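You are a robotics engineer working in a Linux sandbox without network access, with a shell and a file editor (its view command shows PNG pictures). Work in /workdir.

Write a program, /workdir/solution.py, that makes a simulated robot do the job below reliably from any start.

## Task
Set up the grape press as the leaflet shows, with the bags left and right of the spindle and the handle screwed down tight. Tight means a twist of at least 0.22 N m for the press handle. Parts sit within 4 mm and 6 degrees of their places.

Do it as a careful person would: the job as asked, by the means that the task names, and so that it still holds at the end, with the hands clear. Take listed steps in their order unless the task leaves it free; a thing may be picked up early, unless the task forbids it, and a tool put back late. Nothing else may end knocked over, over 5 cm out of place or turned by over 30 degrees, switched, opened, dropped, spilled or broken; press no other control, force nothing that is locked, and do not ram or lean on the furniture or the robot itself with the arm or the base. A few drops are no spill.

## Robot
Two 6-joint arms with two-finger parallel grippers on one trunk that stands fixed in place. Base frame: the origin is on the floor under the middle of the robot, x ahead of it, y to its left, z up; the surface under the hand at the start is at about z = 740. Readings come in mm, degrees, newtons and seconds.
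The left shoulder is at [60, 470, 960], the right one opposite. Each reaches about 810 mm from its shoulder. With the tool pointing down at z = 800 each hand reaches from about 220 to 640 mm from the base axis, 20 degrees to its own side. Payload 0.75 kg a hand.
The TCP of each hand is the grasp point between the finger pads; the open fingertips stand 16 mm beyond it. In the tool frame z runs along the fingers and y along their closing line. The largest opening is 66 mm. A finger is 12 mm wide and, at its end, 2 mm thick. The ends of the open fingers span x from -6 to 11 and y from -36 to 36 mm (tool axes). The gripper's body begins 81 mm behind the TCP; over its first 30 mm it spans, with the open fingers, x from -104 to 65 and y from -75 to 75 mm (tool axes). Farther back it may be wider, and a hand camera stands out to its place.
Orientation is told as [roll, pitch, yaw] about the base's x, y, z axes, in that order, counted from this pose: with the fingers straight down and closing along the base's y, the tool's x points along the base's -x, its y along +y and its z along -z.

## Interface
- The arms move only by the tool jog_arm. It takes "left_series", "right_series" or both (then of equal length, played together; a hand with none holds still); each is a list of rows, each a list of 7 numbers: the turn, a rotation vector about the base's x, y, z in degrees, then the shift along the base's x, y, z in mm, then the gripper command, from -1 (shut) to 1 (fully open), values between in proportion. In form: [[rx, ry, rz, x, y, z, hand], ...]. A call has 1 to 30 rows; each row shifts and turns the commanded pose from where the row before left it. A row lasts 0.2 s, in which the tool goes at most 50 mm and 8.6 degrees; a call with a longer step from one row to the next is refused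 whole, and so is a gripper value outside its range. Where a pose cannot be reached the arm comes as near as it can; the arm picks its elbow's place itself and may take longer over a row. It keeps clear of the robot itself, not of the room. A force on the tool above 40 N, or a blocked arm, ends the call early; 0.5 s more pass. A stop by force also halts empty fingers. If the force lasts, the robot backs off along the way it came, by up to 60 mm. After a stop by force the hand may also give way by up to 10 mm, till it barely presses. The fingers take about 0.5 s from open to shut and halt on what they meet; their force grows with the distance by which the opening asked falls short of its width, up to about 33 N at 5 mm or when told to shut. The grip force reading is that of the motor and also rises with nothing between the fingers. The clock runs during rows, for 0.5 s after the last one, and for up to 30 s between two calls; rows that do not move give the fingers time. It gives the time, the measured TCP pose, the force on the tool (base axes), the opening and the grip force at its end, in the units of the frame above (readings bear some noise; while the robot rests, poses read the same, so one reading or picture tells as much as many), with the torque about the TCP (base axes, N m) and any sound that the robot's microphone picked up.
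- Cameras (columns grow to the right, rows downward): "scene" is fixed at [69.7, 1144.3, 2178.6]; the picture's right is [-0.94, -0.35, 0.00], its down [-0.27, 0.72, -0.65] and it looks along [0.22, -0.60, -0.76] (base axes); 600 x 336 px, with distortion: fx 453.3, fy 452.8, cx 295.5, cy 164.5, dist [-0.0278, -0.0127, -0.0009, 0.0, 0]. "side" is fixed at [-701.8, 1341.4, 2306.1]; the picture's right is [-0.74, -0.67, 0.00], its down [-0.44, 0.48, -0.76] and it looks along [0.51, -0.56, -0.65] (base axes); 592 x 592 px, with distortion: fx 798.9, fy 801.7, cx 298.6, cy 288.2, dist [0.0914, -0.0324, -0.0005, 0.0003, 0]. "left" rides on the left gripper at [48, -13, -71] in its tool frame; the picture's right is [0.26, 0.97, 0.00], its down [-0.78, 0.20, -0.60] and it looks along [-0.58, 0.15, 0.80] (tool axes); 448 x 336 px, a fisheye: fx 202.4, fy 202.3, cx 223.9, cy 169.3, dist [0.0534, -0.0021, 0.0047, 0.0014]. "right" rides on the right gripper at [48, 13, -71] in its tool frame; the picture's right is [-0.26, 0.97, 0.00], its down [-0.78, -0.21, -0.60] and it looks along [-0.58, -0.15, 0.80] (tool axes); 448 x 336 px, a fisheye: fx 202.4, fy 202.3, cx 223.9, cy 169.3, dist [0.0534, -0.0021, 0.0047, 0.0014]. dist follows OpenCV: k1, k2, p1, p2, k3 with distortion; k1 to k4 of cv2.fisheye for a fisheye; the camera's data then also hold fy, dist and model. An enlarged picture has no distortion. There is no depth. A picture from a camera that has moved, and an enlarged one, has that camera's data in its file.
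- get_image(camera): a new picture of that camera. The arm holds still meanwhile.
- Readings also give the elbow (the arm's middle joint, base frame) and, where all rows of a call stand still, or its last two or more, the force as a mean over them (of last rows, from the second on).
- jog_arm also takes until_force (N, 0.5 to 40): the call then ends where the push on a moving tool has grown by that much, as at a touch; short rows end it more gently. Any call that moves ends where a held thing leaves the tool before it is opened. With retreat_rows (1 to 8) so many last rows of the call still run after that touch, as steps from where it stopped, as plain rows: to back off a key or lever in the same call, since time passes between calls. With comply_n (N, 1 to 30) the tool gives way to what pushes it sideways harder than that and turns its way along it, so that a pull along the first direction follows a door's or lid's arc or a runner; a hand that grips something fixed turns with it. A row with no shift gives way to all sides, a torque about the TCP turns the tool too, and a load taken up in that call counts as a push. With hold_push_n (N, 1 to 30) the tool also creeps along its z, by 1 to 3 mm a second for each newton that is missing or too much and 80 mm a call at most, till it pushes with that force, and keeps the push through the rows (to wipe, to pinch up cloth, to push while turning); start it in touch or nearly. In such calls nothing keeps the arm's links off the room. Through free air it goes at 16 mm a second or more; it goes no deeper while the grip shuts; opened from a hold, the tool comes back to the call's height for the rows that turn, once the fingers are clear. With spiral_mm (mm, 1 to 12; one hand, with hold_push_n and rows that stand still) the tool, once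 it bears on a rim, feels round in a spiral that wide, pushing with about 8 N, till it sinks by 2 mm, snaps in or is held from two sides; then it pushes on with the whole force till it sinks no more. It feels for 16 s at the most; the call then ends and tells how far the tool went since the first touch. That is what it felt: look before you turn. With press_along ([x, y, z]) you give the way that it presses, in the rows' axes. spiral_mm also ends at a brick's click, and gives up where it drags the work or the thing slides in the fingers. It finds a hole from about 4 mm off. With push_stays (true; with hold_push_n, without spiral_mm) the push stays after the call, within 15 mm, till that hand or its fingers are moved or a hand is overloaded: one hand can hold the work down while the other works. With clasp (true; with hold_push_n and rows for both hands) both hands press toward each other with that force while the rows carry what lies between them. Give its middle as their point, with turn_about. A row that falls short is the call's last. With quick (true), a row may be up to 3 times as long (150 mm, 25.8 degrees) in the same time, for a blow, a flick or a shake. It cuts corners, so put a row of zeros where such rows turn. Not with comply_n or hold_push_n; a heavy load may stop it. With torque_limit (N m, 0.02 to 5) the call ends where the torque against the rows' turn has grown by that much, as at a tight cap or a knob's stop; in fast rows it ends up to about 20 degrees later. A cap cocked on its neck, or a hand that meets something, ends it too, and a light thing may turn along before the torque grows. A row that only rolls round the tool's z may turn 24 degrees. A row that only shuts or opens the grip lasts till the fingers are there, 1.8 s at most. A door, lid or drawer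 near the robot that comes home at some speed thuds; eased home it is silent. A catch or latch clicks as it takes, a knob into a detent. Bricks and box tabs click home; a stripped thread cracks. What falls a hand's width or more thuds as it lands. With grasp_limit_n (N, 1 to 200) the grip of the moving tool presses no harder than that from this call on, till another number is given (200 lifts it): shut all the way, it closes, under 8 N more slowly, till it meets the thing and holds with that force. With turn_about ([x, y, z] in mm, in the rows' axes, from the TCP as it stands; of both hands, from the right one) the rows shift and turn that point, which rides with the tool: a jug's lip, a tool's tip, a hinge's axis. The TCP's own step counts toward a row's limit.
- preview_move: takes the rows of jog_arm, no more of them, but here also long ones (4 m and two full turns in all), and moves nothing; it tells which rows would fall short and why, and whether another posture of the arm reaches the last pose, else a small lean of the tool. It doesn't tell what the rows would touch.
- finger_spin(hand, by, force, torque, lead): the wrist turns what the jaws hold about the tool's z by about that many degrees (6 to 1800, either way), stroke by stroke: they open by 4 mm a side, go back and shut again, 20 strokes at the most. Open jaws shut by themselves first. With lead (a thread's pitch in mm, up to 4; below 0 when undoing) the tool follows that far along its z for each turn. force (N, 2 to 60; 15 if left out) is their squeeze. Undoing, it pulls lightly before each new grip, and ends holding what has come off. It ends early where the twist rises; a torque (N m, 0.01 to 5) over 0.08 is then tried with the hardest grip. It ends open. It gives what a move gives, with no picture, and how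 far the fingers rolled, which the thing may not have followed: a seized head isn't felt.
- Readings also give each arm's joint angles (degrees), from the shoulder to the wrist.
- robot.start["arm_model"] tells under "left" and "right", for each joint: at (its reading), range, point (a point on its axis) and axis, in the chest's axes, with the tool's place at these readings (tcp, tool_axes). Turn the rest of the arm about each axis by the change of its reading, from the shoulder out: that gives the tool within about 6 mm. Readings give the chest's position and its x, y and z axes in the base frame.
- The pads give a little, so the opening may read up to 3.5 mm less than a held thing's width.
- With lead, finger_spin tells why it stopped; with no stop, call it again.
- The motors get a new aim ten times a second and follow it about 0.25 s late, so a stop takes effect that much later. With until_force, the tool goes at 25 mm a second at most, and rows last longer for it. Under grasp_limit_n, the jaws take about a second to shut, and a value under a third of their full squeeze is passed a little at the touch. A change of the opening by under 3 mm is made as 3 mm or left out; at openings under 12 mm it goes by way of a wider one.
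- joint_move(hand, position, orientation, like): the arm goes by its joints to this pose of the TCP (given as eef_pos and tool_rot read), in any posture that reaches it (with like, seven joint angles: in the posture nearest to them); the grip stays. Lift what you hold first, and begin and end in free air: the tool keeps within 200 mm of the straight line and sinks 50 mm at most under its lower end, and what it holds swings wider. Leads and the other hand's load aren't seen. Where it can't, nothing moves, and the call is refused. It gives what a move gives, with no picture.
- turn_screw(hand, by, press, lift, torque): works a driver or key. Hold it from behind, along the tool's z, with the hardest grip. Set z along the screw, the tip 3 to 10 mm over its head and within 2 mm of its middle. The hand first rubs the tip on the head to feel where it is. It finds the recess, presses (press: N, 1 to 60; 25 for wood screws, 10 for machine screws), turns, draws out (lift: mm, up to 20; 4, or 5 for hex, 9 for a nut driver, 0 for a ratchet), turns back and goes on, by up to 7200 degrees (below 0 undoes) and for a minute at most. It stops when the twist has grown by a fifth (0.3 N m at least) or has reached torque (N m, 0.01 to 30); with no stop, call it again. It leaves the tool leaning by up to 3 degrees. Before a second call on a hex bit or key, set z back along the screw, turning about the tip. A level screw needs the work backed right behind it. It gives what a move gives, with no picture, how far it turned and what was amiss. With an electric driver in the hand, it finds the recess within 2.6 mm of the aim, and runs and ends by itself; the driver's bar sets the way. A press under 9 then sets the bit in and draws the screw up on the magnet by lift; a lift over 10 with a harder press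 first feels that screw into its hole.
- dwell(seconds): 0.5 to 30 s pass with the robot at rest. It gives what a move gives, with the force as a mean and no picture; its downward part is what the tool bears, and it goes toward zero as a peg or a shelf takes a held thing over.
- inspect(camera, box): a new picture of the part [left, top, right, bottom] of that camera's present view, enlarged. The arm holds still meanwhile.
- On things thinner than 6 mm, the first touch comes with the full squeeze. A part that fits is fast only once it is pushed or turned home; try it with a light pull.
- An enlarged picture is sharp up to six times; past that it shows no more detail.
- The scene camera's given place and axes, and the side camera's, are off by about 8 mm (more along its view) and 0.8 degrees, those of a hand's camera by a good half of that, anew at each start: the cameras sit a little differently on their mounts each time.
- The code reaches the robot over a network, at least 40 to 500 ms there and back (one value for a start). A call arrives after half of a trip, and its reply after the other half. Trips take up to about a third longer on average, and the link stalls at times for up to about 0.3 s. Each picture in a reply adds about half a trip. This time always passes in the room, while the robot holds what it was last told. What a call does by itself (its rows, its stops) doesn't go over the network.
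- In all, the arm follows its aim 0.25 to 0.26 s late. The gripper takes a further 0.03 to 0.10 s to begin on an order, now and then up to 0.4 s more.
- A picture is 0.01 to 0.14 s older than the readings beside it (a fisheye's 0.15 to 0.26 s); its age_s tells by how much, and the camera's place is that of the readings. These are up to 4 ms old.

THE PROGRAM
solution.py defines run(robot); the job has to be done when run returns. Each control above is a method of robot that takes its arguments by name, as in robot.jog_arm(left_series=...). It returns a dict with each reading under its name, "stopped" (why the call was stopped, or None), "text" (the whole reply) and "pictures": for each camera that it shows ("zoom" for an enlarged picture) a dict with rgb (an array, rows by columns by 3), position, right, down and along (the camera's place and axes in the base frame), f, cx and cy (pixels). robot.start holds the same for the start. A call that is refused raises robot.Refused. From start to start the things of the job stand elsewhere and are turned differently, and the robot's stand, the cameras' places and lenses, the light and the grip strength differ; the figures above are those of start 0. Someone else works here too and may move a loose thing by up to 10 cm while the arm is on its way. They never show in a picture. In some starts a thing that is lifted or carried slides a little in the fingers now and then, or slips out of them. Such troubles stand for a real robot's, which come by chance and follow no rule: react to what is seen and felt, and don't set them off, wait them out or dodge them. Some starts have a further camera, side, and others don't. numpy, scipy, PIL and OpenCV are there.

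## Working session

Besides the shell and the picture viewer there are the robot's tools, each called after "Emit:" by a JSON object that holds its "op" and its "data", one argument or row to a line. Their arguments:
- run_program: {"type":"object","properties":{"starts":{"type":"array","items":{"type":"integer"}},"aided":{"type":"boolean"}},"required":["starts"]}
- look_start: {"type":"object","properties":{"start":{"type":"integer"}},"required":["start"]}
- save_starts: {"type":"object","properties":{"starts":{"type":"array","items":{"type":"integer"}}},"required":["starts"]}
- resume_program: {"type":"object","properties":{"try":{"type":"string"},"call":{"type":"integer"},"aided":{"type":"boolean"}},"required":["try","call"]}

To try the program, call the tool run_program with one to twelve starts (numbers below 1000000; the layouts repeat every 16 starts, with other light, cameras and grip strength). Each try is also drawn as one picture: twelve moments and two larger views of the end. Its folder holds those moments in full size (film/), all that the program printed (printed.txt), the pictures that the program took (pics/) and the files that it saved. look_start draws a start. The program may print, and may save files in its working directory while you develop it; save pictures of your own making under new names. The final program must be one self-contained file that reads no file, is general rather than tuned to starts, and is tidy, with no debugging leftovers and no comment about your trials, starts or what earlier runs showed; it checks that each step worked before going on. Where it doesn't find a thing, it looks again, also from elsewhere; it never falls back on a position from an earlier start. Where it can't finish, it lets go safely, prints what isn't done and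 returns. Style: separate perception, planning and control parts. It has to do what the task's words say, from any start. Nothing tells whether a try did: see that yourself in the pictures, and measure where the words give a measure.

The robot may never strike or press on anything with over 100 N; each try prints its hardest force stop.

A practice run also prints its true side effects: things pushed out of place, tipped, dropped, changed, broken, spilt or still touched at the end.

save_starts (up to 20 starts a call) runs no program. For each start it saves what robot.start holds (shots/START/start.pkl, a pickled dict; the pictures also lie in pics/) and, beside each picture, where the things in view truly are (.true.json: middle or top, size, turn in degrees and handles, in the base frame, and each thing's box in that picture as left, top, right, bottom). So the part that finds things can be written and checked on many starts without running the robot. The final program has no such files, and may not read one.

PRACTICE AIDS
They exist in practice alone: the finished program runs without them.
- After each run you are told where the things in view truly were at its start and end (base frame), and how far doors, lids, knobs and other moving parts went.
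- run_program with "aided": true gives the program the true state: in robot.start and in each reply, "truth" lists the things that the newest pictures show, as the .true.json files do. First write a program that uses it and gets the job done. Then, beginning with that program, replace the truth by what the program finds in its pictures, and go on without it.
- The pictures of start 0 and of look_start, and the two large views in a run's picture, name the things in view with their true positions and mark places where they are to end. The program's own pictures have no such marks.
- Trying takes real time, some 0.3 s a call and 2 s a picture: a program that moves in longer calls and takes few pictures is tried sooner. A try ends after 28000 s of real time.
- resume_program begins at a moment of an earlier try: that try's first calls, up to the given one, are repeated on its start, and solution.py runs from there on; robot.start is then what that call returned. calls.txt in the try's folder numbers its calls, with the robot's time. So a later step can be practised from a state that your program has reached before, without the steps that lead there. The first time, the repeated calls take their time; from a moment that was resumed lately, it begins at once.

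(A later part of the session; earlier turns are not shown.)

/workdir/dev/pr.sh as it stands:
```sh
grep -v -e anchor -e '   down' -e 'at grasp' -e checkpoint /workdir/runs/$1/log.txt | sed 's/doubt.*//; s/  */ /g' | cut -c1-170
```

Emit:
{"op": "run_program", "data": {
  "starts": [48,49,51,54,55,56,57,58,60,61,62,63],
  "aided": true
}}

```text
start 48: the program ran to its end; ended at 1038 s after 585 calls; force stops 0; side effects: none; picture: runs/032_start48/film.png
truly, at the start (base frame, mm): oak stave middle [365.0, 394.0, 803.0], turned -98.0 degrees; oak stave middle [359.0, 350.0, 803.0], turned -98.0 degrees; oak stave middle [353.0, 307.0, 803.0], turned -98.0 degrees; oak stave middle [346.0, 263.0, 803.0], turned -98.0 degrees; oak stave middle [444.0, 383.0, 803.0], turned -98.0 degrees; oak stave middle [438.0, 339.0, 803.0], turned -98.0 degrees; oak stave middle [432.0, 295.0, 803.0], turned -98.0 degrees; oak stave middle [426.0, 252.0, 803.0], turned -98.0 degrees; iron hoop middle [693.0, -330.0, 751.0], turned 89.0 degrees; grape bag middle [441.0, -168.0, 775.0], turned -67.0 degrees; grape bag middle [603.0, -175.0, 775.0], turned 83.0 degrees; pressing board middle [421.0, -392.0, 755.0], turned -180.0 degrees; spacer block middle [649.0, 244.0, 752.0], turned 40.0 degrees; spacer block middle [545.0, 233.0, 752.0], turned -142.0 degrees; thrust washer middle [612.0, 401.0, 744.0], turned -2.0 degrees; press handle middle [329.0, -53.0, 753.0], turned -107.0 degrees
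truly, at the end (base frame, mm): oak stave middle [365.0, 394.0, 803.0], turned -98.0 degrees; oak stave middle [359.0, 350.0, 803.0], turned -98.0 degrees; oak stave middle [353.0, 307.0, 803.0], turned -98.0 degrees; oak stave middle [346.0, 263.0, 803.0], turned -98.0 degrees; oak stave middle [444.0, 383.0, 803.0], turned -98.0 degrees; oak stave middle [438.0, 339.0, 803.0], turned -98.0 degrees; oak stave middle [432.0, 295.0, 803.0], turned -98.0 degrees; oak stave middle [426.0, 252.0, 803.0], turned -98.0 degrees; iron hoop middle [693.0, -330.0, 751.0], turned 89.0 degrees; grape bag middle [510.0, 81.0, 815.0], turned 90.0 degrees; grape bag middle [454.0, -20.0, 832.0], turned -98.0 degrees; pressing board middle [421.0, -392.0, 755.0], turned -180.0 degrees; spacer block middle [649.0, 244.0, 752.0], turned 40.0 degrees; spacer block middle [545.0, 233.0, 752.0], turned -142.0 degrees; thrust washer middle [612.0, 401.0, 744.0], turned -2.0 degrees; press handle middle [329.0, -53.0, 753.0], turned -107.0 degrees
   regain right 0 astray 2.3
wall 1541 cpu 262 MB 237 {'jog_arm': (231, 745), 'preview_move': (88, 50), 'joint_move': (8, 7), 'dwell': (117, 144), 'get_image': (33, 53), 'inspect': (108, 16

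start 49: the program ran to its end; ended at 2250 s after 1383 calls; force stops 0; side effects: none; picture: runs/032_start49/film.png
truly, at the start (base frame, mm): oak stave middle [392.0, 286.0, 803.0], turned -92.0 degrees; oak stave middle [390.0, 242.0, 803.0], turned -92.0 degrees; oak stave middle [389.0, 198.0, 803.0], turned -92.0 degrees; oak stave middle [387.0, 154.0, 803.0], turned -92.0 degrees; oak stave middle [471.0, 283.0, 803.0], turned -92.0 degrees; oak stave middle [470.0, 239.0, 803.0], turned -92.0 degrees; oak stave middle [469.0, 195.0, 803.0], turned -92.0 degrees; oak stave middle [467.0, 151.0, 803.0], turned -92.0 degrees; iron hoop middle [725.0, -402.0, 751.0], turned 172.0 degrees; grape bag middle [354.0, -190.0, 775.0], turned -178.0 degrees; grape bag middle [598.0, -249.0, 775.0], turned 102.0 degrees; pressing board middle [514.0, -387.0, 755.0], turned 119.0 degrees; spacer block middle [637.0, 177.0, 752.0], turned 138.0 degrees; spacer block middle [600.0, 324.0, 752.0], turned -142.0 degrees; thrust washer middle [403.0, 398.0, 744.0], turned 90.0 degrees; press handle middle [368.0, 7.0, 753.0], turned -105.0 degrees
truly, at the end (base frame, mm): oak stave middle [561.0, 17.0, 837.0], turned 90.0 degrees; oak stave middle [513.0, -3.0, 837.0], turned 135.0 degrees; oak stave middle [607.0, -3.0, 837.0], turned -135.0 degrees; oak stave middle [627.0, -50.0, 837.0], turned 180.0 degrees; oak stave middle [495.0, -50.0, 838.0], turned 180.0 degrees; oak stave middle [513.0, -97.0, 837.0], turned -135.0 degrees; oak stave middle [560.0, -117.0, 837.0], turned 90.0 degrees; oak stave middle [607.0, -98.0, 837.0], turned 135.0 degrees; iron hoop middle [559.0, -51.0, 886.0], turned -135.0 degrees; grape bag middle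 [560.0, -20.0, 815.0], turned 90.0 degrees; grape bag middle [561.0, -81.0, 815.0], turned -90.0 degrees; pressing board middle [561.0, -51.0, 865.0], turned 76.0 degrees; spacer block middle [560.0, -49.0, 916.0], turned 109.0 degrees; spacer block middle [559.0, -50.0, 892.0], turned -129.0 degrees; thrust washer middle [559.0, -50.0, 932.0], turned 147.0 degrees; press handle middle [560.0, -50.0, 950.0], turned 160.0 degrees
The press is set up.
wall 3268 cpu 158 MB 343 {'jog_arm': (719, 2108), 'preview_move': (107, 83), 'joint_move': (2, 2), 'dwell': (215, 298), 'get_image': (18, 35), 'inspect': (322,

start 51: the program ran to its end; ended at 1990 s after 1314 calls; force stops 0; side effects: none; picture: runs/032_start51/film.png
truly, at the start (base frame, mm): oak stave middle [449.0, 324.0, 803.0], turned -110.0 degrees; oak stave middle [434.0, 283.0, 803.0], turned -110.0 degrees; oak stave middle [419.0, 242.0, 803.0], turned -110.0 degrees; oak stave middle [404.0, 200.0, 803.0], turned -110.0 degrees; oak stave middle [524.0, 297.0, 803.0], turned -110.0 degrees; oak stave middle [509.0, 256.0, 803.0], turned -110.0 degrees; oak stave middle [495.0, 215.0, 803.0], turned -110.0 degrees; oak stave middle [480.0, 173.0, 803.0], turned -110.0 degrees; iron hoop middle [613.0, -365.0, 751.0], turned 67.0 degrees; grape bag middle [407.0, -260.0, 775.0], turned 139.0 degrees; grape bag middle [617.0, -200.0, 775.0], turned -102.0 degrees; pressing board middle [419.0, -460.0, 755.0], turned 103.0 degrees; spacer block middle [636.0, 239.0, 752.0], turned -120.0 degrees; spacer block middle [426.0, 465.0, 752.0], turned -48.0 degrees; thrust washer middle [645.0, 379.0, 744.0], turned 27.0 degrees; press handle middle [375.0, -54.0, 753.0], turned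 84.0 degrees
truly, at the end (base frame, mm): oak stave middle [626.0, 0.0, 837.0], turned 0.0 degrees; oak stave middle [560.0, 67.0, 837.0], turned 90.0 degrees; oak stave middle [607.0, -48.0, 837.0], turned -45.0 degrees; oak stave middle [559.0, -67.0, 837.0], turned -90.0 degrees; oak stave middle [492.0, 0.0, 837.0], turned 180.0 degrees; oak stave middle [512.0, 47.0, 837.0], turned 135.0 degrees; oak stave middle [513.0, -48.0, 837.0], turned -135.0 degrees; oak stave middle [607.0, 47.0, 837.0], turned -135.0 degrees; iron hoop middle [560.0, 0.0, 886.0], turned 90.0 degrees; grape bag middle [561.0, 29.0, 815.0], turned 90.0 degrees; grape bag middle [561.0, -32.0, 815.0], turned -91.0 degrees; pressing board middle [559.0, -1.0, 865.0], turned 33.0 degrees; spacer block middle [559.0, 0.0, 916.0], turned -123.0 degrees; spacer block middle [559.0, 0.0, 892.0], turned -176.0 degrees; thrust washer middle [559.0, 0.0, 932.0], turned 23.0 degrees; press handle middle [560.0, 0.0, 950.0], turned 3.0 degrees
The press is set up.
wall 2867 cpu 158 MB 342 {'jog_arm': (671, 1887), 'preview_move': (115, 74), 'joint_move': (4, 3), 'dwell': (205, 248), 'get_image': (19, 34), 'inspect': (300,

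start 54: the program ran to its end; ended at 670 s after 524 calls; force stops 0; side effects: gp bag1 is still touched; picture: runs/032_start54/film.png
truly, at the start (base frame, mm): oak stave middle [399.0, 322.0, 803.0], turned -74.0 degrees; oak stave middle [411.0, 280.0, 803.0], turned -74.0 degrees; oak stave middle [423.0, 238.0, 803.0], turned -74.0 degrees; oak stave middle [436.0, 195.0, 803.0], turned -74.0 degrees; oak stave middle [476.0, 344.0, 803.0], turned -74.0 degrees; oak stave middle [488.0, 302.0, 803.0], turned -74.0 degrees; oak stave middle [500.0, 260.0, 803.0], turned -74.0 degrees; oak stave middle [512.0, 217.0, 803.0], turned -74.0 degrees; iron hoop middle [696.0, -322.0, 751.0], turned -169.0 degrees; grape bag middle [526.0, -248.0, 775.0], turned -157.0 degrees; grape bag middle [637.0, -156.0, 775.0], turned 91.0 degrees; pressing board middle [482.0, -430.0, 755.0], turned -108.0 degrees; spacer block middle [541.0, 442.0, 752.0], turned -177.0 degrees; spacer block middle [759.0, 335.0, 752.0], turned -153.0 degrees; thrust washer middle [657.0, 191.0, 744.0], turned -31.0 degrees; press handle middle [382.0, -64.0, 753.0], turned -100.0 degrees
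truly, at the end (base frame, mm): oak stave middle [399.0, 322.0, 803.0], turned -74.0 degrees; oak stave middle [411.0, 280.0, 803.0], turned -74.0 degrees; oak stave middle [423.0, 238.0, 803.0], turned -74.0 degrees; oak stave middle [436.0, 195.0, 803.0], turned -74.0 degrees; oak stave middle [476.0, 344.0, 803.0], turned -74.0 degrees; oak stave middle [488.0, 302.0, 803.0], turned -74.0 degrees; oak stave middle [500.0, 260.0, 803.0], turned -74.0 degrees; oak stave middle [512.0, 217.0, 803.0], turned -74.0 degrees; iron hoop middle [696.0, -322.0, 751.0], turned -169.0 degrees; grape bag middle [555.0, 50.0, 900.0], turned 89.0 degrees; grape bag middle [637.0, -156.0, 775.0], turned 91.0 degrees; pressing board middle [482.0, -430.0, 755.0], turned -108.0 degrees; spacer block middle [541.0, 442.0, 752.0], turned -177.0 degrees; spacer block middle [759.0, 335.0, 752.0], turned -153.0 degrees; thrust washer middle [657.0, 191.0, 744.0], turned -31.0 degrees; press handle middle [382.0, -64.0, 753.0], turned -100.0 degrees
The arms are not put away: the right arm finds no free way.
wall 985 cpu 77 MB 206 {'jog_arm': (134, 450), 'preview_move': (232, 148), 'joint_move': (10, 10), 'dwell': (89, 124), 'get_image': (18, 30), 'inspect': (41, 65

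start 55: the program ran to its end; ended at 2201 s after 1607 calls; force stops 0; side effects: none; picture: runs/032_start55/film.png
truly, at the start (base frame, mm): oak stave middle [421.0, 269.0, 803.0], turned -88.0 degrees; oak stave middle [423.0, 225.0, 803.0], turned -88.0 degrees; oak stave middle [424.0, 181.0, 803.0], turned -88.0 degrees; oak stave middle [425.0, 137.0, 803.0], turned -88.0 degrees; oak stave middle [501.0, 272.0, 803.0], turned -88.0 degrees; oak stave middle [503.0, 228.0, 803.0], turned -88.0 degrees; oak stave middle [504.0, 184.0, 803.0], turned -88.0 degrees; oak stave middle [505.0, 140.0, 803.0], turned -88.0 degrees; iron hoop middle [682.0, -533.0, 751.0], turned 8.0 degrees; grape bag middle [494.0, -293.0, 775.0], turned -168.0 degrees; grape bag middle [654.0, -280.0, 775.0], turned -63.0 degrees; pressing board middle [464.0, -514.0, 755.0], turned -111.0 degrees; spacer block middle [599.0, 67.0, 752.0], turned 81.0 degrees; spacer block middle [625.0, 176.0, 752.0], turned 4.0 degrees; thrust washer middle [371.0, 65.0, 744.0], turned 22.0 degrees; press handle middle [384.0, -218.0, 753.0], turned -79.0 degrees
truly, at the end (base frame, mm): oak stave middle [494.0, -100.0, 837.0], turned 0.0 degrees; oak stave middle [560.0, -33.0, 837.0], turned -90.0 degrees; oak stave middle [608.0, -52.0, 837.0], turned -135.0 degrees; oak stave middle [627.0, -100.0, 837.0], turned -180.0 degrees; oak stave middle [513.0, -53.0, 837.0], turned -45.0 degrees; oak stave middle [608.0, -147.0, 837.0], turned -45.0 degrees; oak stave middle [513.0, -147.0, 837.0], turned -135.0 degrees; oak stave middle [560.0, -166.0, 838.0], turned -90.0 degrees; iron hoop middle [560.0, -101.0, 886.0], turned 45.0 degrees; grape bag middle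 [560.0, -68.0, 815.0], turned 90.0 degrees; grape bag middle [560.0, -130.0, 815.0], turned -90.0 degrees; pressing board middle [560.0, -100.0, 865.0], turned -140.0 degrees; spacer block middle [559.0, -100.0, 916.0], turned 137.0 degrees; spacer block middle [560.0, -101.0, 892.0], turned 65.0 degrees; thrust washer middle [560.0, -100.0, 932.0], turned 20.0 degrees; press handle middle [560.0, -100.0, 950.0], turned -175.0 degrees
The press is set up.
wall 3043 cpu 147 MB 343 {'jog_arm': (816, 1963), 'preview_move': (130, 73), 'joint_move': (11, 12), 'dwell': (257, 293), 'get_image': (20, 33), 'inspect': (373

start 56: the program ran to its end; ended at 2114 s after 1334 calls; force stops 0; side effects: none; picture: runs/032_start56/film.png
truly, at the start (base frame, mm): oak stave middle [477.0, 205.0, 803.0], turned -91.0 degrees; oak stave middle [476.0, 161.0, 803.0], turned -91.0 degrees; oak stave middle [476.0, 117.0, 803.0], turned -91.0 degrees; oak stave middle [475.0, 73.0, 803.0], turned -91.0 degrees; oak stave middle [557.0, 204.0, 803.0], turned -91.0 degrees; oak stave middle [556.0, 160.0, 803.0], turned -91.0 degrees; oak stave middle [556.0, 116.0, 803.0], turned -91.0 degrees; oak stave middle [555.0, 72.0, 803.0], turned -91.0 degrees; iron hoop middle [630.0, -452.0, 751.0], turned -138.0 degrees; grape bag middle [349.0, -374.0, 775.0], turned 174.0 degrees; grape bag middle [508.0, -252.0, 775.0], turned -86.0 degrees; pressing board middle [398.0, -540.0, 755.0], turned -15.0 degrees; spacer block middle [690.0, 223.0, 752.0], turned -59.0 degrees; spacer block middle [592.0, 390.0, 752.0], turned -40.0 degrees; thrust washer middle [543.0, 310.0, 744.0], turned -38.0 degrees; press handle middle [320.0, -57.0, 753.0], turned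 -79.0 degrees
truly, at the end (base frame, mm): oak stave middle [509.0, -33.0, 837.0], turned -90.0 degrees; oak stave middle [509.0, -167.0, 837.0], turned 90.0 degrees; oak stave middle [557.0, -148.0, 837.0], turned 135.0 degrees; oak stave middle [576.0, -100.0, 837.0], turned 0.0 degrees; oak stave middle [443.0, -100.0, 837.0], turned -180.0 degrees; oak stave middle [463.0, -52.0, 837.0], turned 135.0 degrees; oak stave middle [463.0, -146.0, 838.0], turned -135.0 degrees; oak stave middle [557.0, -53.0, 837.0], turned -135.0 degrees; iron hoop middle [509.0, -100.0, 886.0], turned -90.0 degrees; grape bag middle [510.0, -70.0, 815.0], turned 90.0 degrees; grape bag middle [511.0, -132.0, 815.0], turned -90.0 degrees; pressing board middle [509.0, -101.0, 865.0], turned -16.0 degrees; spacer block middle [510.0, -99.0, 916.0], turned -76.0 degrees; spacer block middle [509.0, -99.0, 892.0], turned -129.0 degrees; thrust washer middle [509.0, -100.0, 932.0], turned -40.0 degrees; press handle middle [510.0, -100.0, 950.0], turned -160.0 degrees
The press is set up.
wall 2973 cpu 137 MB 349 {'jog_arm': (656, 1857), 'preview_move': (115, 87), 'joint_move': (4, 3), 'dwell': (217, 287), 'get_image': (19, 36), 'inspect': (323,

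start 57: the program ran to its end; ended at 686 s after 513 calls; force stops 0; side effects: none; picture: runs/032_start57/film.png
truly, at the start (base frame, mm): oak stave middle [338.0, 201.0, 803.0], turned -91.0 degrees; oak stave middle [337.0, 157.0, 803.0], turned -91.0 degrees; oak stave middle [335.0, 113.0, 803.0], turned -91.0 degrees; oak stave middle [334.0, 69.0, 803.0], turned -91.0 degrees; oak stave middle [418.0, 199.0, 803.0], turned -91.0 degrees; oak stave middle [417.0, 155.0, 803.0], turned -91.0 degrees; oak stave middle [415.0, 111.0, 803.0], turned -91.0 degrees; oak stave middle [414.0, 67.0, 803.0], turned -91.0 degrees; iron hoop middle [612.0, -571.0, 751.0], turned -156.0 degrees; grape bag middle [433.0, -377.0, 775.0], turned 127.0 degrees; grape bag middle [545.0, -377.0, 775.0], turned -16.0 degrees; pressing board middle [406.0, -519.0, 755.0], turned -78.0 degrees; spacer block middle [625.0, 249.0, 752.0], turned 61.0 degrees; spacer block middle [400.0, 281.0, 752.0], turned -90.0 degrees; thrust washer middle [559.0, 107.0, 744.0], turned -54.0 degrees; press handle middle [311.0, -102.0, 753.0], turned 99.0 degrees
truly, at the end (base frame, mm): oak stave middle [338.0, 201.0, 803.0], turned -91.0 degrees; oak stave middle [337.0, 157.0, 803.0], turned -91.0 degrees; oak stave middle [335.0, 113.0, 803.0], turned -91.0 degrees; oak stave middle [334.0, 69.0, 803.0], turned -91.0 degrees; oak stave middle [418.0, 199.0, 803.0], turned -91.0 degrees; oak stave middle [417.0, 155.0, 803.0], turned -91.0 degrees; oak stave middle [415.0, 111.0, 803.0], turned -91.0 degrees; oak stave middle [414.0, 67.0, 803.0], turned -91.0 degrees; iron hoop middle [612.0, -571.0, 751.0], turned -156.0 degrees; grape bag middle [498.0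, -186.0, 832.0], turned -78.0 degrees; grape bag middle [511.0, -119.0, 815.0], turned 90.0 degrees; pressing board middle [406.0, -519.0, 755.0], turned -78.0 degrees; spacer block middle [625.0, 249.0, 752.0], turned 61.0 degrees; spacer block middle [400.0, 281.0, 752.0], turned -90.0 degrees; thrust washer middle [559.0, 107.0, 744.0], turned -54.0 degrees; press handle middle [311.0, -102.0, 753.0], turned 99.0 degrees
   regain right 0 astray 1.6
wall 1014 cpu 86 MB 216 {'jog_arm': (197, 514), 'preview_move': (73, 36), 'joint_move': (5, 6), 'dwell': (106, 122), 'get_image': (31, 55), 'inspect': (101, 132

start 58: the program ran to its end; ended at 2187 s after 1347 calls; force stops 0; side effects: none; picture: runs/032_start58/film.png
truly, at the start (base frame, mm): oak stave middle [337.0, 287.0, 803.0], turned -62.0 degrees; oak stave middle [358.0, 248.0, 803.0], turned -62.0 degrees; oak stave middle [379.0, 210.0, 803.0], turned -62.0 degrees; oak stave middle [400.0, 171.0, 803.0], turned -62.0 degrees; oak stave middle [408.0, 325.0, 803.0], turned -62.0 degrees; oak stave middle [428.0, 286.0, 803.0], turned -62.0 degrees; oak stave middle [449.0, 248.0, 803.0], turned -62.0 degrees; oak stave middle [470.0, 209.0, 803.0], turned -62.0 degrees; iron hoop middle [494.0, -509.0, 751.0], turned -179.0 degrees; grape bag middle [456.0, -218.0, 775.0], turned 72.0 degrees; grape bag middle [667.0, -276.0, 775.0], turned 126.0 degrees; pressing board middle [378.0, -346.0, 755.0], turned -75.0 degrees; spacer block middle [587.0, 283.0, 752.0], turned -136.0 degrees; spacer block middle [520.0, 419.0, 752.0], turned 175.0 degrees; thrust washer middle [564.0, 196.0, 744.0], turned 168.0 degrees; press handle middle [316.0, -40.0, 753.0], turned 57.0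 degrees
truly, at the end (base frame, mm): oak stave middle [444.0, -49.0, 838.0], turned 0.0 degrees; oak stave middle [463.0, -98.0, 837.0], turned 45.0 degrees; oak stave middle [557.0, -2.0, 837.0], turned -135.0 degrees; oak stave middle [577.0, -50.0, 837.0], turned 0.0 degrees; oak stave middle [463.0, -3.0, 838.0], turned 134.0 degrees; oak stave middle [510.0, 17.0, 837.0], turned 89.0 degrees; oak stave middle [510.0, -117.0, 837.0], turned -90.0 degrees; oak stave middle [557.0, -97.0, 837.0], turned 135.0 degrees; iron hoop middle [511.0, -51.0, 886.0], turned -1.0 degrees; grape bag middle [511.0, -20.0, 815.0], turned 89.0 degrees; grape bag middle [510.0, -82.0, 815.0], turned -91.0 degrees; pressing board middle [509.0, -51.0, 865.0], turned 59.0 degrees; spacer block middle [509.0, -50.0, 916.0], turned -128.0 degrees; spacer block middle [509.0, -49.0, 892.0], turned 48.0 degrees; thrust washer middle [509.0, -49.0, 932.0], turned -158.0 degrees; press handle middle [510.0, -50.0, 950.0], turned 55.0 degrees
The press is set up.
wall 3148 cpu 133 MB 343 {'jog_arm': (677, 2057), 'preview_move': (112, 87), 'joint_move': (4, 4), 'dwell': (216, 302), 'get_image': (19, 33), 'inspect': (319,

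start 60: the program ran to its end; ended at 539 s after 377 calls; force stops 0; side effects: none; picture: runs/032_start60/film.png
truly, at the start (base frame, mm): oak stave middle [353.0, 163.0, 803.0], turned -93.0 degrees; oak stave middle [350.0, 119.0, 803.0], turned -93.0 degrees; oak stave middle [348.0, 75.0, 803.0], turned -93.0 degrees; oak stave middle [345.0, 31.0, 803.0], turned -93.0 degrees; oak stave middle [432.0, 159.0, 803.0], turned -93.0 degrees; oak stave middle [430.0, 115.0, 803.0], turned -93.0 degrees; oak stave middle [428.0, 71.0, 803.0], turned -93.0 degrees; oak stave middle [425.0, 27.0, 803.0], turned -93.0 degrees; iron hoop middle [574.0, -584.0, 751.0], turned -22.0 degrees; grape bag middle [443.0, -300.0, 775.0], turned -85.0 degrees; grape bag middle [528.0, -400.0, 775.0], turned 79.0 degrees; pressing board middle [370.0, -534.0, 755.0], turned -161.0 degrees; spacer block middle [642.0, 243.0, 752.0], turned 17.0 degrees; spacer block middle [560.0, 205.0, 752.0], turned 50.0 degrees; thrust washer middle [592.0, 92.0, 744.0], turned -56.0 degrees; press handle middle [320.0, -175.0, 753.0], turned 83.0 degrees
truly, at the end (base frame, mm): oak stave middle [353.0, 163.0, 803.0], turned -93.0 degrees; oak stave middle [350.0, 119.0, 803.0], turned -93.0 degrees; oak stave middle [348.0, 75.0, 803.0], turned -93.0 degrees; oak stave middle [345.0, 31.0, 803.0], turned -93.0 degrees; oak stave middle [432.0, 159.0, 803.0], turned -93.0 degrees; oak stave middle [430.0, 115.0, 803.0], turned -93.0 degrees; oak stave middle [428.0, 71.0, 803.0], turned -93.0 degrees; oak stave middle [425.0, 27.0, 803.0], turned -93.0 degrees; iron hoop middle [574.0, -584.0, 751.0], turned -22.0 degrees; grape bag middle [510.0, -120.0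, 815.0], turned 89.0 degrees; grape bag middle [506.0, -179.0, 815.0], turned -87.0 degrees; pressing board middle [370.0, -534.0, 755.0], turned -161.0 degrees; spacer block middle [642.0, 243.0, 752.0], turned 17.0 degrees; spacer block middle [560.0, 205.0, 752.0], turned 50.0 degrees; thrust washer middle [592.0, 92.0, 744.0], turned -56.0 degrees; press handle middle [320.0, -175.0, 753.0], turned 83.0 degrees
   regain right 0 astray 1.6
wall 703 cpu 56 MB 219 {'jog_arm': (129, 321), 'preview_move': (66, 34), 'joint_move': (4, 4), 'dwell': (83, 93), 'get_image': (31, 47), 'inspect': (64, 97)}

start 61: the program ran to its end; ended at 2183 s after 1353 calls; force stops 0; side effects: none; picture: runs/032_start61/film.png
truly, at the start (base frame, mm): oak stave middle [334.0, 239.0, 803.0], turned -63.0 degrees; oak stave middle [354.0, 200.0, 803.0], turned -63.0 degrees; oak stave middle [374.0, 161.0, 803.0], turned -63.0 degrees; oak stave middle [394.0, 122.0, 803.0], turned -63.0 degrees; oak stave middle [405.0, 276.0, 803.0], turned -63.0 degrees; oak stave middle [425.0, 237.0, 803.0], turned -63.0 degrees; oak stave middle [445.0, 197.0, 803.0], turned -63.0 degrees; oak stave middle [465.0, 158.0, 803.0], turned -63.0 degrees; iron hoop middle [666.0, -388.0, 751.0], turned 176.0 degrees; grape bag middle [406.0, -223.0, 775.0], turned -67.0 degrees; grape bag middle [642.0, -215.0, 775.0], turned -91.0 degrees; pressing board middle [421.0, -421.0, 755.0], turned -20.0 degrees; spacer block middle [590.0, 139.0, 752.0], turned -171.0 degrees; spacer block middle [598.0, 310.0, 752.0], turned -102.0 degrees; thrust washer middle [326.0, 357.0, 744.0], turned -92.0 degrees; press handle middle [318.0, -77.0, 753.0], turned 103.0 degrees
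truly, at the end (base frame, mm): oak stave middle [443.0, -49.0, 837.0], turned 0.0 degrees; oak stave middle [463.0, -97.0, 837.0], turned 44.0 degrees; oak stave middle [557.0, -97.0, 837.0], turned -45.0 degrees; oak stave middle [576.0, -50.0, 838.0], turned 0.0 degrees; oak stave middle [463.0, -3.0, 837.0], turned -45.0 degrees; oak stave middle [510.0, 17.0, 837.0], turned 90.0 degrees; oak stave middle [509.0, -117.0, 837.0], turned -90.0 degrees; oak stave middle [557.0, -3.0, 837.0], turned -135.0 degrees; iron hoop middle [509.0, -50.0, 886.0], turned -135.0 degrees; grape bag middle [511.0, -19.0, 815.0], turned 89.0 degrees; grape bag middle [510.0, -81.0, 815.0], turned -90.0 degrees; pressing board middle [509.0, -51.0, 865.0], turned -96.0 degrees; spacer block middle [509.0, -50.0, 916.0], turned -144.0 degrees; spacer block middle [510.0, -50.0, 892.0], turned 166.0 degrees; thrust washer middle [509.0, -50.0, 932.0], turned 145.0 degrees; press handle middle [510.0, -50.0, 950.0], turned -164.0 degrees
The press is set up.
wall 3047 cpu 105 MB 331 {'jog_arm': (700, 2009), 'preview_move': (113, 87), 'joint_move': (6, 6), 'dwell': (211, 293), 'get_image': (19, 37), 'inspect': (304,

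start 62: the program ran to its end; ended at 2366 s after 1479 calls; force stops 1, the hardest at 40 N; side effects: none; picture: runs/032_start62/film.png
truly, at the start (base frame, mm): oak stave middle [328.0, 401.0, 803.0], turned -86.0 degrees; oak stave middle [331.0, 357.0, 803.0], turned -86.0 degrees; oak stave middle [334.0, 313.0, 803.0], turned -86.0 degrees; oak stave middle [337.0, 270.0, 803.0], turned -86.0 degrees; oak stave middle [408.0, 407.0, 803.0], turned -86.0 degrees; oak stave middle [411.0, 363.0, 803.0], turned -86.0 degrees; oak stave middle [414.0, 319.0, 803.0], turned -86.0 degrees; oak stave middle [417.0, 275.0, 803.0], turned -86.0 degrees; iron hoop middle [562.0, -320.0, 751.0], turned -180.0 degrees; grape bag middle [391.0, -96.0, 775.0], turned 89.0 degrees; grape bag middle [607.0, -132.0, 775.0], turned 32.0 degrees; pressing board middle [358.0, -321.0, 755.0], turned 95.0 degrees; spacer block middle [554.0, 400.0, 752.0], turned 15.0 degrees; spacer block middle [557.0, 238.0, 752.0], turned 168.0 degrees; thrust washer middle [652.0, 334.0, 744.0], turned 50.0 degrees; press handle middle [332.0, 57.0, 753.0], turned -88.0 degrees
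truly, at the end (base frame, mm): oak stave middle [445.0, 51.0, 838.0], turned 0.0 degrees; oak stave middle [509.0, -17.0, 837.0], turned 90.0 degrees; oak stave middle [464.0, 98.0, 837.0], turned -45.0 degrees; oak stave middle [510.0, 117.0, 837.0], turned 90.0 degrees; oak stave middle [577.0, 50.0, 837.0], turned 0.0 degrees; oak stave middle [462.0, 3.0, 837.0], turned -135.0 degrees; oak stave middle [558.0, 97.0, 837.0], turned -135.0 degrees; oak stave middle [557.0, 2.0, 837.0], turned -45.0 degrees; iron hoop middle [511.0, 50.0, 886.0], turned 179.0 degrees; grape bag middle [511.0, 79.0, 815.0], turned 90.0 degrees; grape bag middle [510.0, 21.0, 815.0], turned -89.0 degrees; pressing board middle [510.0, 49.0, 865.0], turned 34.0 degrees; spacer block middle [509.0, 51.0, 892.0], turned -76.0 degrees; spacer block middle [509.0, 50.0, 916.0], turned -165.0 degrees; thrust washer middle [510.0, 51.0, 932.0], turned 31.0 degrees; press handle middle [510.0, 50.0, 950.0], turned -102.0 degrees
The press is set up.
wall 3292 cpu 207 MB 328 {'jog_arm': (776, 2069), 'preview_move': (115, 86), 'joint_move': (11, 14), 'dwell': (230, 321), 'get_image': (19, 36), 'inspect': (328

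start 63: the program ran to its end; ended at 592 s after 397 calls; force stops 0; side effects: none; picture: runs/032_start63/film.png
truly, at the start (base frame, mm): oak stave middle [488.0, 219.0, 803.0], turned -86.0 degrees; oak stave middle [491.0, 175.0, 803.0], turned -86.0 degrees; oak stave middle [494.0, 131.0, 803.0], turned -86.0 degrees; oak stave middle [497.0, 87.0, 803.0], turned -86.0 degrees; oak stave middle [568.0, 224.0, 803.0], turned -86.0 degrees; oak stave middle [571.0, 180.0, 803.0], turned -86.0 degrees; oak stave middle [574.0, 136.0, 803.0], turned -86.0 degrees; oak stave middle [577.0, 92.0, 803.0], turned -86.0 degrees; iron hoop middle [726.0, -470.0, 751.0], turned 20.0 degrees; grape bag middle [442.0, -331.0, 775.0], turned -130.0 degrees; grape bag middle [658.0, -293.0, 775.0], turned -139.0 degrees; pressing board middle [468.0, -482.0, 755.0], turned -132.0 degrees; spacer block middle [444.0, 318.0, 752.0], turned 116.0 degrees; spacer block middle [675.0, 371.0, 752.0], turned -12.0 degrees; thrust washer middle [744.0, 246.0, 744.0], turned 151.0 degrees; press handle middle [332.0, -139.0, 753.0], turned -123.0 degrees
truly, at the end (base frame, mm): oak stave middle [488.0, 219.0, 803.0], turned -86.0 degrees; oak stave middle [491.0, 175.0, 803.0], turned -86.0 degrees; oak stave middle [494.0, 131.0, 803.0], turned -86.0 degrees; oak stave middle [497.0, 87.0, 803.0], turned -86.0 degrees; oak stave middle [568.0, 224.0, 803.0], turned -86.0 degrees; oak stave middle [571.0, 180.0, 803.0], turned -86.0 degrees; oak stave middle [574.0, 136.0, 803.0], turned -86.0 degrees; oak stave middle [577.0, 92.0, 803.0], turned -86.0 degrees; iron hoop middle [726.0, -470.0, 751.0], turned 20.0 degrees; grape bag middle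 [560.0, -67.0, 815.0], turned 91.0 degrees; grape bag middle [566.0, -146.0, 826.0], turned -94.0 degrees; pressing board middle [468.0, -482.0, 755.0], turned -132.0 degrees; spacer block middle [444.0, 318.0, 752.0], turned 116.0 degrees; spacer block middle [675.0, 371.0, 752.0], turned -12.0 degrees; thrust washer middle [744.0, 246.0, 744.0], turned 151.0 degrees; press handle middle [332.0, -139.0, 753.0], turned -123.0 degrees
   regain right 0 astray 2.4
wall 808 cpu 92 MB 220 {'jog_arm': (142, 377), 'preview_move': (67, 37), 'joint_move': (4, 3), 'dwell': (85, 94), 'get_image': (31, 48), 'inspect': (68, 96)}
```

```bash
cd /workdir; for s in 48 57 60 63; do echo "#### $s"; bash dev/pr.sh 032_start$s | grep -v -e sync -e regain -e wall -e '^ close' | sed -n '/== 1/,$p' | cut -c1-150 | head -34; done
```

```text
#### 48
== 1
bag call 274 right tilt 20 w 45 drop 0 cost 0.9 False
Trouble: the right hand is held up by something.
 again bag share 0.65 n 113 d [ 5.1 -3.2 2.6] [-0.4 0.2 -6.3] 
bag call 304 right tilt 20 w 45 drop 0 cost 1.0 False
 shut 45.1 for 45.4 [ 0.4 -0. 0.4]
 held bag share 0.74 n 108 d [ 0. -1. 4.1] [-0.4 -0.3 -0.9] 
 held bag share 0.79 n 102 d [ 0.8 1. -0.5] [ 0.2 -0.1 0. ] 
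 let go at [ 0.2 -0.2 1.5]
 placed bag share 0.88 n 148 d [ 1.5 -0.2 -1.1] [ 0.1 -0.2 0.1] 
bag call 343 left tilt 30 w 43 drop 7 cost 2.5 True
 shut 43.7 for 42.5 [ 0.7 0.3 -0.1]
 held bag share 0.71 n 357 d [-0.2 3.5 1.1] [ 2.9 -0.6 0.4] 
 far 0 [-2.8 1.6 -8.4] [-0. -0.72 0.13 -0.44 -0.33 0.14] [-1. -1. 1. 1. -1. 1.] [-0.04 -0.06 0.37 -0. -0.19 0.02] [13.6, -21.5, -5.1]
 held bag share 0.70 n 356 d [-0. -2.7 0.9] [-3. 0.2 0.7] 
 held bag share 0.73 n 291 d [-0.8 -1. -0.5] [-1.1 1.4 -0.2] 
 let go at [0.1 0.1 9.1]
 placed bag share 0.81 n 345 d [2.3 1. 0.9] [-0.8 0. 0.6] 
The bag sits 2.9 mm and 1.0 degrees from its place.
bag call 397 right tilt 40 w 43 drop 0 cost 5.0 True
 shut 38.6 for 42.5 [ 0.2 0.2 -0.4]
 held bag share 0.62 n 240 d [ 1.6 -6.1 -1.9] [-6.4 1.9 5.6] 
 far 0 [-2. -1.4 -9.4] [ 0.12 -0.71 -0.05 -0.62 0.18 0.31] [ 1. -1. 1. -1. -1. 1.] [-0.1 -0.01 0.3 -0. -0.26 -0.04] [10.5, 16.2, -5.8]
 held bag share 0.72 n 307 d [2. 0.5 0.7] [ 0.5 -1.6 3.3] 
 held bag share 0.77 n 154 d [-2.6 -1. -0.5] [-1.8 2. 0. ] 
 let go at [ 0.5 -0.3 0.8]
 placed bag share 0.79 n 191 d [ 0.1 -4.3 -0.2] [-4.6 1.1 -1.5] 
The bag sits 1.7 mm and 5.0 degrees from its place.
bag call 453 right tilt 40 w 43 drop 0 cost 5.4 True
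 shut 40.3 for 42.5 [0.9 0.5 2.3]
 held bag share 0.27 n 90 d [-8.4 -2.8 2.1] [-5.5 -5.1 0. ] 
Trouble: the bag is not seen in the hand.
 base check [[-0.2 -0. -0. -0.2 -0.1 -0. ]
 [ 0.1 0.3 0.1 -1. -0.6 -0.5]
#### 57
== 1
bag call 239 right tilt 15 w 43 drop 0 cost 1.8 True
 shut 45.1 for 42.5 [ 0.5 0.8 -0.5]
 held bag share 0.75 n 276 d [-0.9 0.7 2.5] [-0.2 -0.2 -0.7] 
 held bag share 0.81 n 170 d [-1.3 -0.7 -0.2] [-0.8 0.6 0.1] 
 held bag share 0.80 n 152 d [ 0.5 -0.1 0.3] [-0.6 -0.6 0.3] 
 let go at [-0.1 0.5 1.3]
 placed bag share 0.80 n 165 d [ 0.1 0.9 -2.8] [-1.6 0. 0.2] 
The bag sits 3.4 mm and 1.6 degrees from its place.
bag call 296 right tilt 15 w 43 drop 0 cost 4.5 True
 shut 45.4 for 42.5 [ 3.2 -2.3 0.6]
 held bag share 0.52 n 201 d [ 1.5 0.8 -3.2] [-1.8 0. -2.1] 
 held bag share 0.58 n 138 d [ 0.6 0.8 -0.2] [-0.5 -0.9 1.2] 
 held bag share 0.75 n 169 d [-0.3 -2. 0.5] [-2. 0.9 0.7] 
 far 0 [3.1 2.6 7.6] [-0.06 0. 0.22 0.09 0.07 0.51] [-1. 1. 1. 1. -1. 1.] [-0.29 -0.21 0.75 0.06 -0.58 -0.23] [1.6, 2.5, 13.9]
 far 1 [4.2 2.9 8. ] [-0.07 0. 0.53 0.18 -0.08 0.23] [-1. 1. 1. 1. -1. 1.] [-0.33 -0.21 0.87 0.11 -0.54 0.07] [0.9, 2.7, 18.9]
Trouble: the right hand is held up by something.
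 held bag share 0.56 n 242 d [-1.1 -1.4 0.4] [-1.4 1.1 0.4] 
 far 0 [ 4.7 3.4 15.3] [-0.07 1.09 0.97 0.05 -0.54 -0.02] [-1. 1. 1. -1. -1. 1.] [0. 0. 0. 0. 0. 0.] [2.9, 2.5, 0.8]
 far 1 [ 3. 2.5 10.7] [-0.04 1.12 0.01 0.01 0.36 -0.04] [-1. 1. 1. -1. -1. 1.] [-0.02 0.33 0.3 0.02 -0.16 -0.01] [2.1, 2.3, 1.0]
 far 2 [0.7 1. 7.3] [ 0.06 0.84 -0.02 -0.28 -0.06 0.25] [-1. 1. 1. -1. 1. 1.] [-0.04 0.82 0.3 0.02 -0.01 -0.02] [-0.7, 0.2, 0.0]
 held bag share 0.59 n 165 d [-0.3 0. -0.4] [-0.2 -0.2 -0.5] 
 held bag share 0.65 n 164 d [-0.1 -0.9 0.1] [-0.4 0.2 -0.1] 
 let go at [-2.5 3.3 1.8]
 placed bag share 0.89 n 232 d [-2. -2.9 -1.4] [-0.6 0.3 1.1] 
The bag sits 3.5 mm and 1.2 degrees from its place.
bag call 398 right tilt 15 w 43 drop 0 cost 2.6 True
 far 1 [ 3.8 -5. -6.5] [ 0.65 -0.9 0.28 0.13 -0.25 0.47] [ 1. -1. 1. -1. -1. 1.] [-0.51 0.52 0.37 -0.09 -0.09 -0.11] [10.0, 7.8, 0.4]
 shut 43.0 for 42.5 [ 0.2 -0.3 -0.4]
 held bag share 0.66 n 227 d [-13.9 3. -4.5] [ 2.1 13.3 3.2] 
Trouble: the bag has slid in the fingers.
 base check [[ 0.3 -0.2 0.2 -0.1 -0.8 0.5]
 [ 0.3 -0. 0.3 -0.2 0.4 0.1]
 [ 0.1 -0.1 0.1 0.4 0.6 -0.1]]
#### 60
== 1
bag call 238 right tilt 20 w 43 drop 3 cost 2.1 True
 shut 45.1 for 42.5 [1.9 0.6 2.4]
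 held bag share 0.78 n 211 d [-0.6 4.7 3. ] [ 3.6 -0.2 0.7] 
 held bag share 0.73 n 123 d [-1.6 0.5 -0.6] [ 0.5 2.2 -0.1] 
 held bag share 0.63 n 92 d [ 0.2 0.1 -0.2] [0.1 0.3 0.3] 
 let go at [-0.1 -0.4 5. ]
 placed bag share 0.84 n 168 d [ 0.6 -3.9 -0.6] [-0.2 0.1 -1.3] 
The bag sits 3.9 mm and 1.3 degrees from its place.
bag call 288 right tilt 20 w 43 drop 0 cost 2.7 True
 shut 43.8 for 42.5 [ 0.3 -1.3 -1.4]
 STOPPED 303 stopped in row 5 (right hand): the held thing left the tool; the commanded pose is now the measured one
Trouble: the right arm stopped: stopped in row 5 (right hand): the held thing left the tool; the commanded pose is now the measured one.
Not done: the bag is not to be found standing on the table. Still to do: bag, stave, stave, stave, stave, stave, stave, stave, stave, hoop, board, spa
#### 63
== 1
bag call 245 right tilt 25 w 44 drop 0 cost 2.8 True
 far 0 [-0.5 -1.9 -5.3] [ 0.07 -0. -0.72 0.32 0.66 -0.29] [ 1. 1. 1. -1. -1. 1.] [-0.04 0.24 -0.42 -0.09 0.32 -0.12] [0.8, 0.2, 0.6]
 shut 45.1 for 44.2 [-1. 0.8 1.3]
 held bag share 0.77 n 232 d [-0.9 1. 2.1] [1.1 0.4 0.2] 
 held bag share 0.76 n 217 d [-0.2 0. -0.1] [ 0. -0. -0.1] 
 held bag share 0.80 n 151 d [-1.5 -1.9 0.4] [-2.7 3.1 1.4] 
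 let go at [ 0.6 -0.6 1.8]
 placed bag share 0.85 n 178 d [ 2.9 1.6 -1.8] [ 1. -0.5 -0.4] 
The bag sits 3.3 mm and 1.2 degrees from its place.
bag call 297 right tilt 25 w 43 drop 0 cost 3.8 True
 shut 40.9 for 42.5 [-1.2 -0.5 -0.8]
 held bag share 0.49 n 145 d [-23.6 3.3 -11.7] [ 3. 16.9 4.5] 
Trouble: the bag has slid in the fingers.
Not done: the bag is not to be found standing on the table. Still to do: bag, stave, stave, stave, stave, stave, stave, stave, stave, hoop, board, spa
```

```bash
cd /workdir; bash dev/pr.sh 032_start54 | cut -c1-260 | head -24; for s in 49 51 55 56 58 61 62; do echo "## $s"; grep -e Trouble -e PREVIEW -e STOPPED -e SOUND -e 'base check' -e SYNC runs/032_start$s/log.txt | cut -c1-200; done
```

```text
 regain left 0 astray 0.2
 sync left [-0. 0. 0. -0.1 0.2 -0.1]
 regain right 0 astray 0.2
 sync right [-0. -0. 0.1 0.2 -0.5 -0. ]
== 0
bag call 185 right tilt 55 w 43 drop 0 cost 3.5 True
 close bag share 0.83 n 179 d [-1.9 -2.4 -1.6] [ 0.1 -0.1 7.1] 
 close bag share 0.79 n 163 d [-0.1 0. 0.4] [ 0. -0. 0.1] 
 shut 45.2 for 42.5 [1.1 0.7 0.3]
 held bag share 0.72 n 309 d [-1.5 -2.7 2.9] [-1. 1. 1.1] 
 far 1 [-4.5 -8.3 -8.7] [ 0.04 0.12 -1.66 0.33 0.6 -0.59] [ 1. 1. 1. -1. -1. 1.] [ 0.01 -0.07 0.85 -0.5 -0.19 0.55] [-5.5, -11.3, 0.4]
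 far 2 [-3.3 -3.7 5.3] [ 0.01 -0.41 1.96 -0.86 -0.65 1.31] [ 1. -1. -1. 1. 1. -1.] [ 0.03 -0.02 0.2 -0.37 0.04 0.32] [-3.4, -5.9, -3.9]
 far 3 [-5. -8.8 -8.9] [ 0.02 0.24 -1.86 0.32 0.45 -1.11] [ 1. -1. 1. -1. -1. 1.] [ 0.03 -0.3 1.56 -0.97 -0.41 1.22] [10.1, 19.1, -6.6]
 far 4 [-4.8 -8.3 -6.1] [-0. 0.25 -1.42 0.24 0.21 -1.01] [ 1. -1. -1. 1. 1. -1.] [ 0.04 -0.22 0.87 -0.85 -0.24 0.81] [10.9, 19.9, -8.9]
 far 5 [-4.3 -7.3 -5.1] [-0.01 0.25 -1.34 0.33 0.4 -1. ] [ 1. 1. -1. 1. 1. -1.] [ 0.04 -0.11 0.24 -0.75 -0.15 0.36] [6.8, 11.0, -4.3]
Trouble: the right hand is held up by something.
 regain left 0 astray 2.2
 regain right 30 astray 27.0
 PREVIEW right 30 right hand would fall short: row 7 (row 7: the arm is stretched; short by 9.0 mm and 0.0 degrees; another posture of the arm reaches the last pose) [ 60
 PREVIEW right 33 right hand would fall short: row 4, 6, 7, 8 (row 4: the arm is stretched; short by 12.0 mm and 0.0 degrees; another posture of the arm reaches the last 
 PREVIEW right 45 right hand would fall short: row 3, 6, 7, 8, 9, 14 (row 3: the arm is stretched; short by 10.0 mm and 0.0 degrees; another posture of the arm reaches th
 PREVIEW right 44 right hand would fall short: row 3, 4, 5, 6, 7, 8, 9, 10, 12, 13, 14, 15 (row 3: joint 2 at its end (1 is at the shoulder); short by 21.0 mm and 0.0 deg
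 PREVIEW right 61 right hand would fall short: row 3, 4, 5 (row 3: the arm is stretched; short by 24.0 mm and 0.0 degrees; another posture of the arm reaches the last pos
 sync left [ 0. 0. 0. 0. 0.2 -0.1]
## 49
## 51
Trouble: the stave is not where it was.
   PREVIEW left 37 left hand would fall short: row 12, 13, 14, 15, 16, 17, 18, 19 (row 12: the arm would meet the other arm; short by 9.0 mm and 0.0 degrees; no clear posture reaches the last pose fro
   PREVIEW left 39 left hand would fall short: row 13, 14, 15, 16, 17, 18, 19, 20 (row 13: the arm would meet the other arm; short by 10.0 mm and 0.0 degrees; no clear posture reaches the last pose fr
   PREVIEW left 48 left hand would fall short: row 17, 18, 19, 20, 21, 22, 23, 24 (row 17: the arm would meet the other arm; short by 12.0 mm and 0.0 degrees; no clear posture reaches the last pose fr
   PREVIEW left 53 left hand would fall short: row 20, 21, 22, 23, 24, 25, 26, 27 (row 20: the arm would meet the other arm; short by 13.0 mm and 0.0 degrees; no clear posture reaches the last pose fr
   PREVIEW left 56 left hand would fall short: row 21, 22, 23, 24, 25, 26, 27, 28 (row 21: the arm would meet the other arm; short by 11.0 mm and 0.0 degrees; no clear posture reaches the last pose fr
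   PREVIEW left 54 left hand would fall short: row 20, 21, 22, 23, 24, 25, 26, 27 (row 20: the arm would meet the other arm; short by 9.0 mm and 0.0 degrees; no clear posture reaches the last pose fro
   PREVIEW left 54 left hand would fall short: row 20, 21, 22, 23, 24, 25, 26, 27 (row 20: the arm would meet the other arm; short by 9.0 mm and 0.0 degrees; no clear posture reaches the last pose fro
   PREVIEW left 54 left hand would fall short: row 20, 21, 22, 23, 24, 25, 26, 27 (row 20: the arm would meet the other arm; short by 9.0 mm and 0.0 degrees; no clear posture reaches the last pose fro
   PREVIEW left 55 left hand would fall short: row 21, 22, 23, 24, 25, 26, 27, 28 (row 21: the arm would meet the other arm; short by 9.0 mm and 0.0 degrees; no clear posture reaches the last pose fro
   PREVIEW left 56 left hand would fall short: row 21, 22, 23, 24, 25, 26, 27, 28 (row 21: the arm would meet the other arm; short by 11.0 mm and 0.0 degrees; no clear posture reaches the last pose fr
## 55
   STOPPED 198 stopped in row 5 (right hand): the held thing left the tool; the commanded pose is now the measured one
Trouble: the right arm stopped: stopped in row 5 (right hand): the held thing left the tool; the commanded pose is now the measured one.
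Trouble: the right hand is held up by something.
Trouble: the stave has slid in the fingers.
   base check [[-0.2 -0.  -0.1  0.5  0.8  0.1]
   STOPPED 1021 stopped in row 1 (right hand): the held thing left the tool; the commanded pose is now the measured one
Trouble: the right arm stopped: stopped in row 1 (right hand): the held thing left the tool; the commanded pose is now the measured one.
Trouble: the spacer has slid in the fingers.
## 56
   PREVIEW left 28 left hand would fall short: row 23, 24, 25, 26, 27 (row 23: the arm would meet the other arm; short by 3.0 mm and 0.0 degrees; no clear posture reaches the last pose from here; it d
   PREVIEW left 29 left hand would fall short: row 24, 25, 26, 27, 28 (row 24: the arm would meet the other arm; short by 3.0 mm and 0.0 degrees; no clear posture reaches the last pose from here; it d
   PREVIEW left 39 left hand would fall short: row 18, 19, 20 (row 18: the arm would meet the other arm; short by 15.0 mm and 0.0 degrees; no clear posture reaches the last pose from here; it does wit
   PREVIEW left 40 left hand would fall short: row 18, 19, 20 (row 18: the arm would meet the other arm; short by 15.0 mm and 0.0 degrees; no clear posture reaches the last pose from here; it does wit
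   PREVIEW left 48 left hand would fall short: row 22, 23, 24 (row 22: the arm would meet the other arm; short by 15.0 mm and 0.0 degrees; no clear posture reaches the last pose from here; it does wit
Trouble: the board is not where it was.
## 58
   PREVIEW left 46 left hand would fall short: row 20, 21, 22, 23 (row 20: the arm would meet the other arm; short by 10.0 mm and 0.0 degrees; no clear posture reaches the last pose from here; it does
   PREVIEW left 45 left hand would fall short: row 20, 21, 22, 23 (row 20: the arm would meet the other arm; short by 10.0 mm and 0.0 degrees; no clear posture reaches the last pose from here; it does
   PREVIEW left 52 left hand would fall short: row 23, 24, 25, 26 (row 23: the arm would meet the other arm; short by 10.0 mm and 0.0 degrees; no clear posture reaches the last pose from here; it does
   PREVIEW left 53 left hand would fall short: row 24, 25, 26, 27 (row 24: the arm would meet the other arm; short by 11.0 mm and 0.0 degrees; no clear posture reaches the last pose from here; it does
   PREVIEW left 44 left hand would fall short: row 19, 20, 21, 22 (row 19: the arm would meet the other arm; short by 4.0 mm and 0.0 degrees; no clear posture reaches the last pose from here; it does 
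Trouble: the board is not where it was.
## 61
   PREVIEW left 54 left hand would fall short: row 23, 24, 25, 26, 27 (row 23: the arm would meet the other arm; short by 15.0 mm and 0.0 degrees; no clear posture reaches the last pose from here; it 
   PREVIEW left 56 left hand would fall short: row 24, 25, 26, 27, 28 (row 24: the arm would meet the other arm; short by 14.0 mm and 0.0 degrees; no clear posture reaches the last pose from here; it 
   PREVIEW left 58 left hand would fall short: row 25, 26, 27, 28, 29 (row 25: the arm would meet the other arm; short by 16.0 mm and 0.0 degrees; no clear posture reaches the last pose from here; it 
   PREVIEW left 71 left hand would fall short: row 21, 22, 23, 24 (row 21: the arm would meet the other arm; short by 7.0 mm and 0.0 degrees; no clear posture reaches the last pose from here; it does 
   PREVIEW left 56 left hand would fall short: row 24, 25, 26, 27, 28 (row 24: the arm would meet the other arm; short by 10.0 mm and 0.0 degrees; no clear posture reaches the last pose from here; it 
Trouble: the left hand is held up by something.
   PREVIEW right 67 right hand would fall short: row 16 (row 16: the arm would meet the robot's body; short by 18.0 mm and 4.0 degrees; another posture of the arm reaches the last pose) [ 64.  48.  68
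Trouble: the fingers did not shut on the handle.
## 62
Trouble: the bag is not where it was.
Trouble: the right hand is held up by something.
Trouble: the right hand is held up by something.
   base check [[-0.3  0.1 -0.1  0.2 -0.1 -0.4]
Trouble: the right hand is held up by something.
Trouble: the left hand is held up by something.
   STOPPED 1445 stopped in row 8 (left hand): the force on the tool passed its limit at 40 N (the readings are from after the stop); the commanded pose is now the measured one
Trouble: the left arm stopped: stopped in row 8 (left hand): the force on the tool passed its limit at 40 N (the readings are from after the stop); the commanded pose is now the measured one.
```

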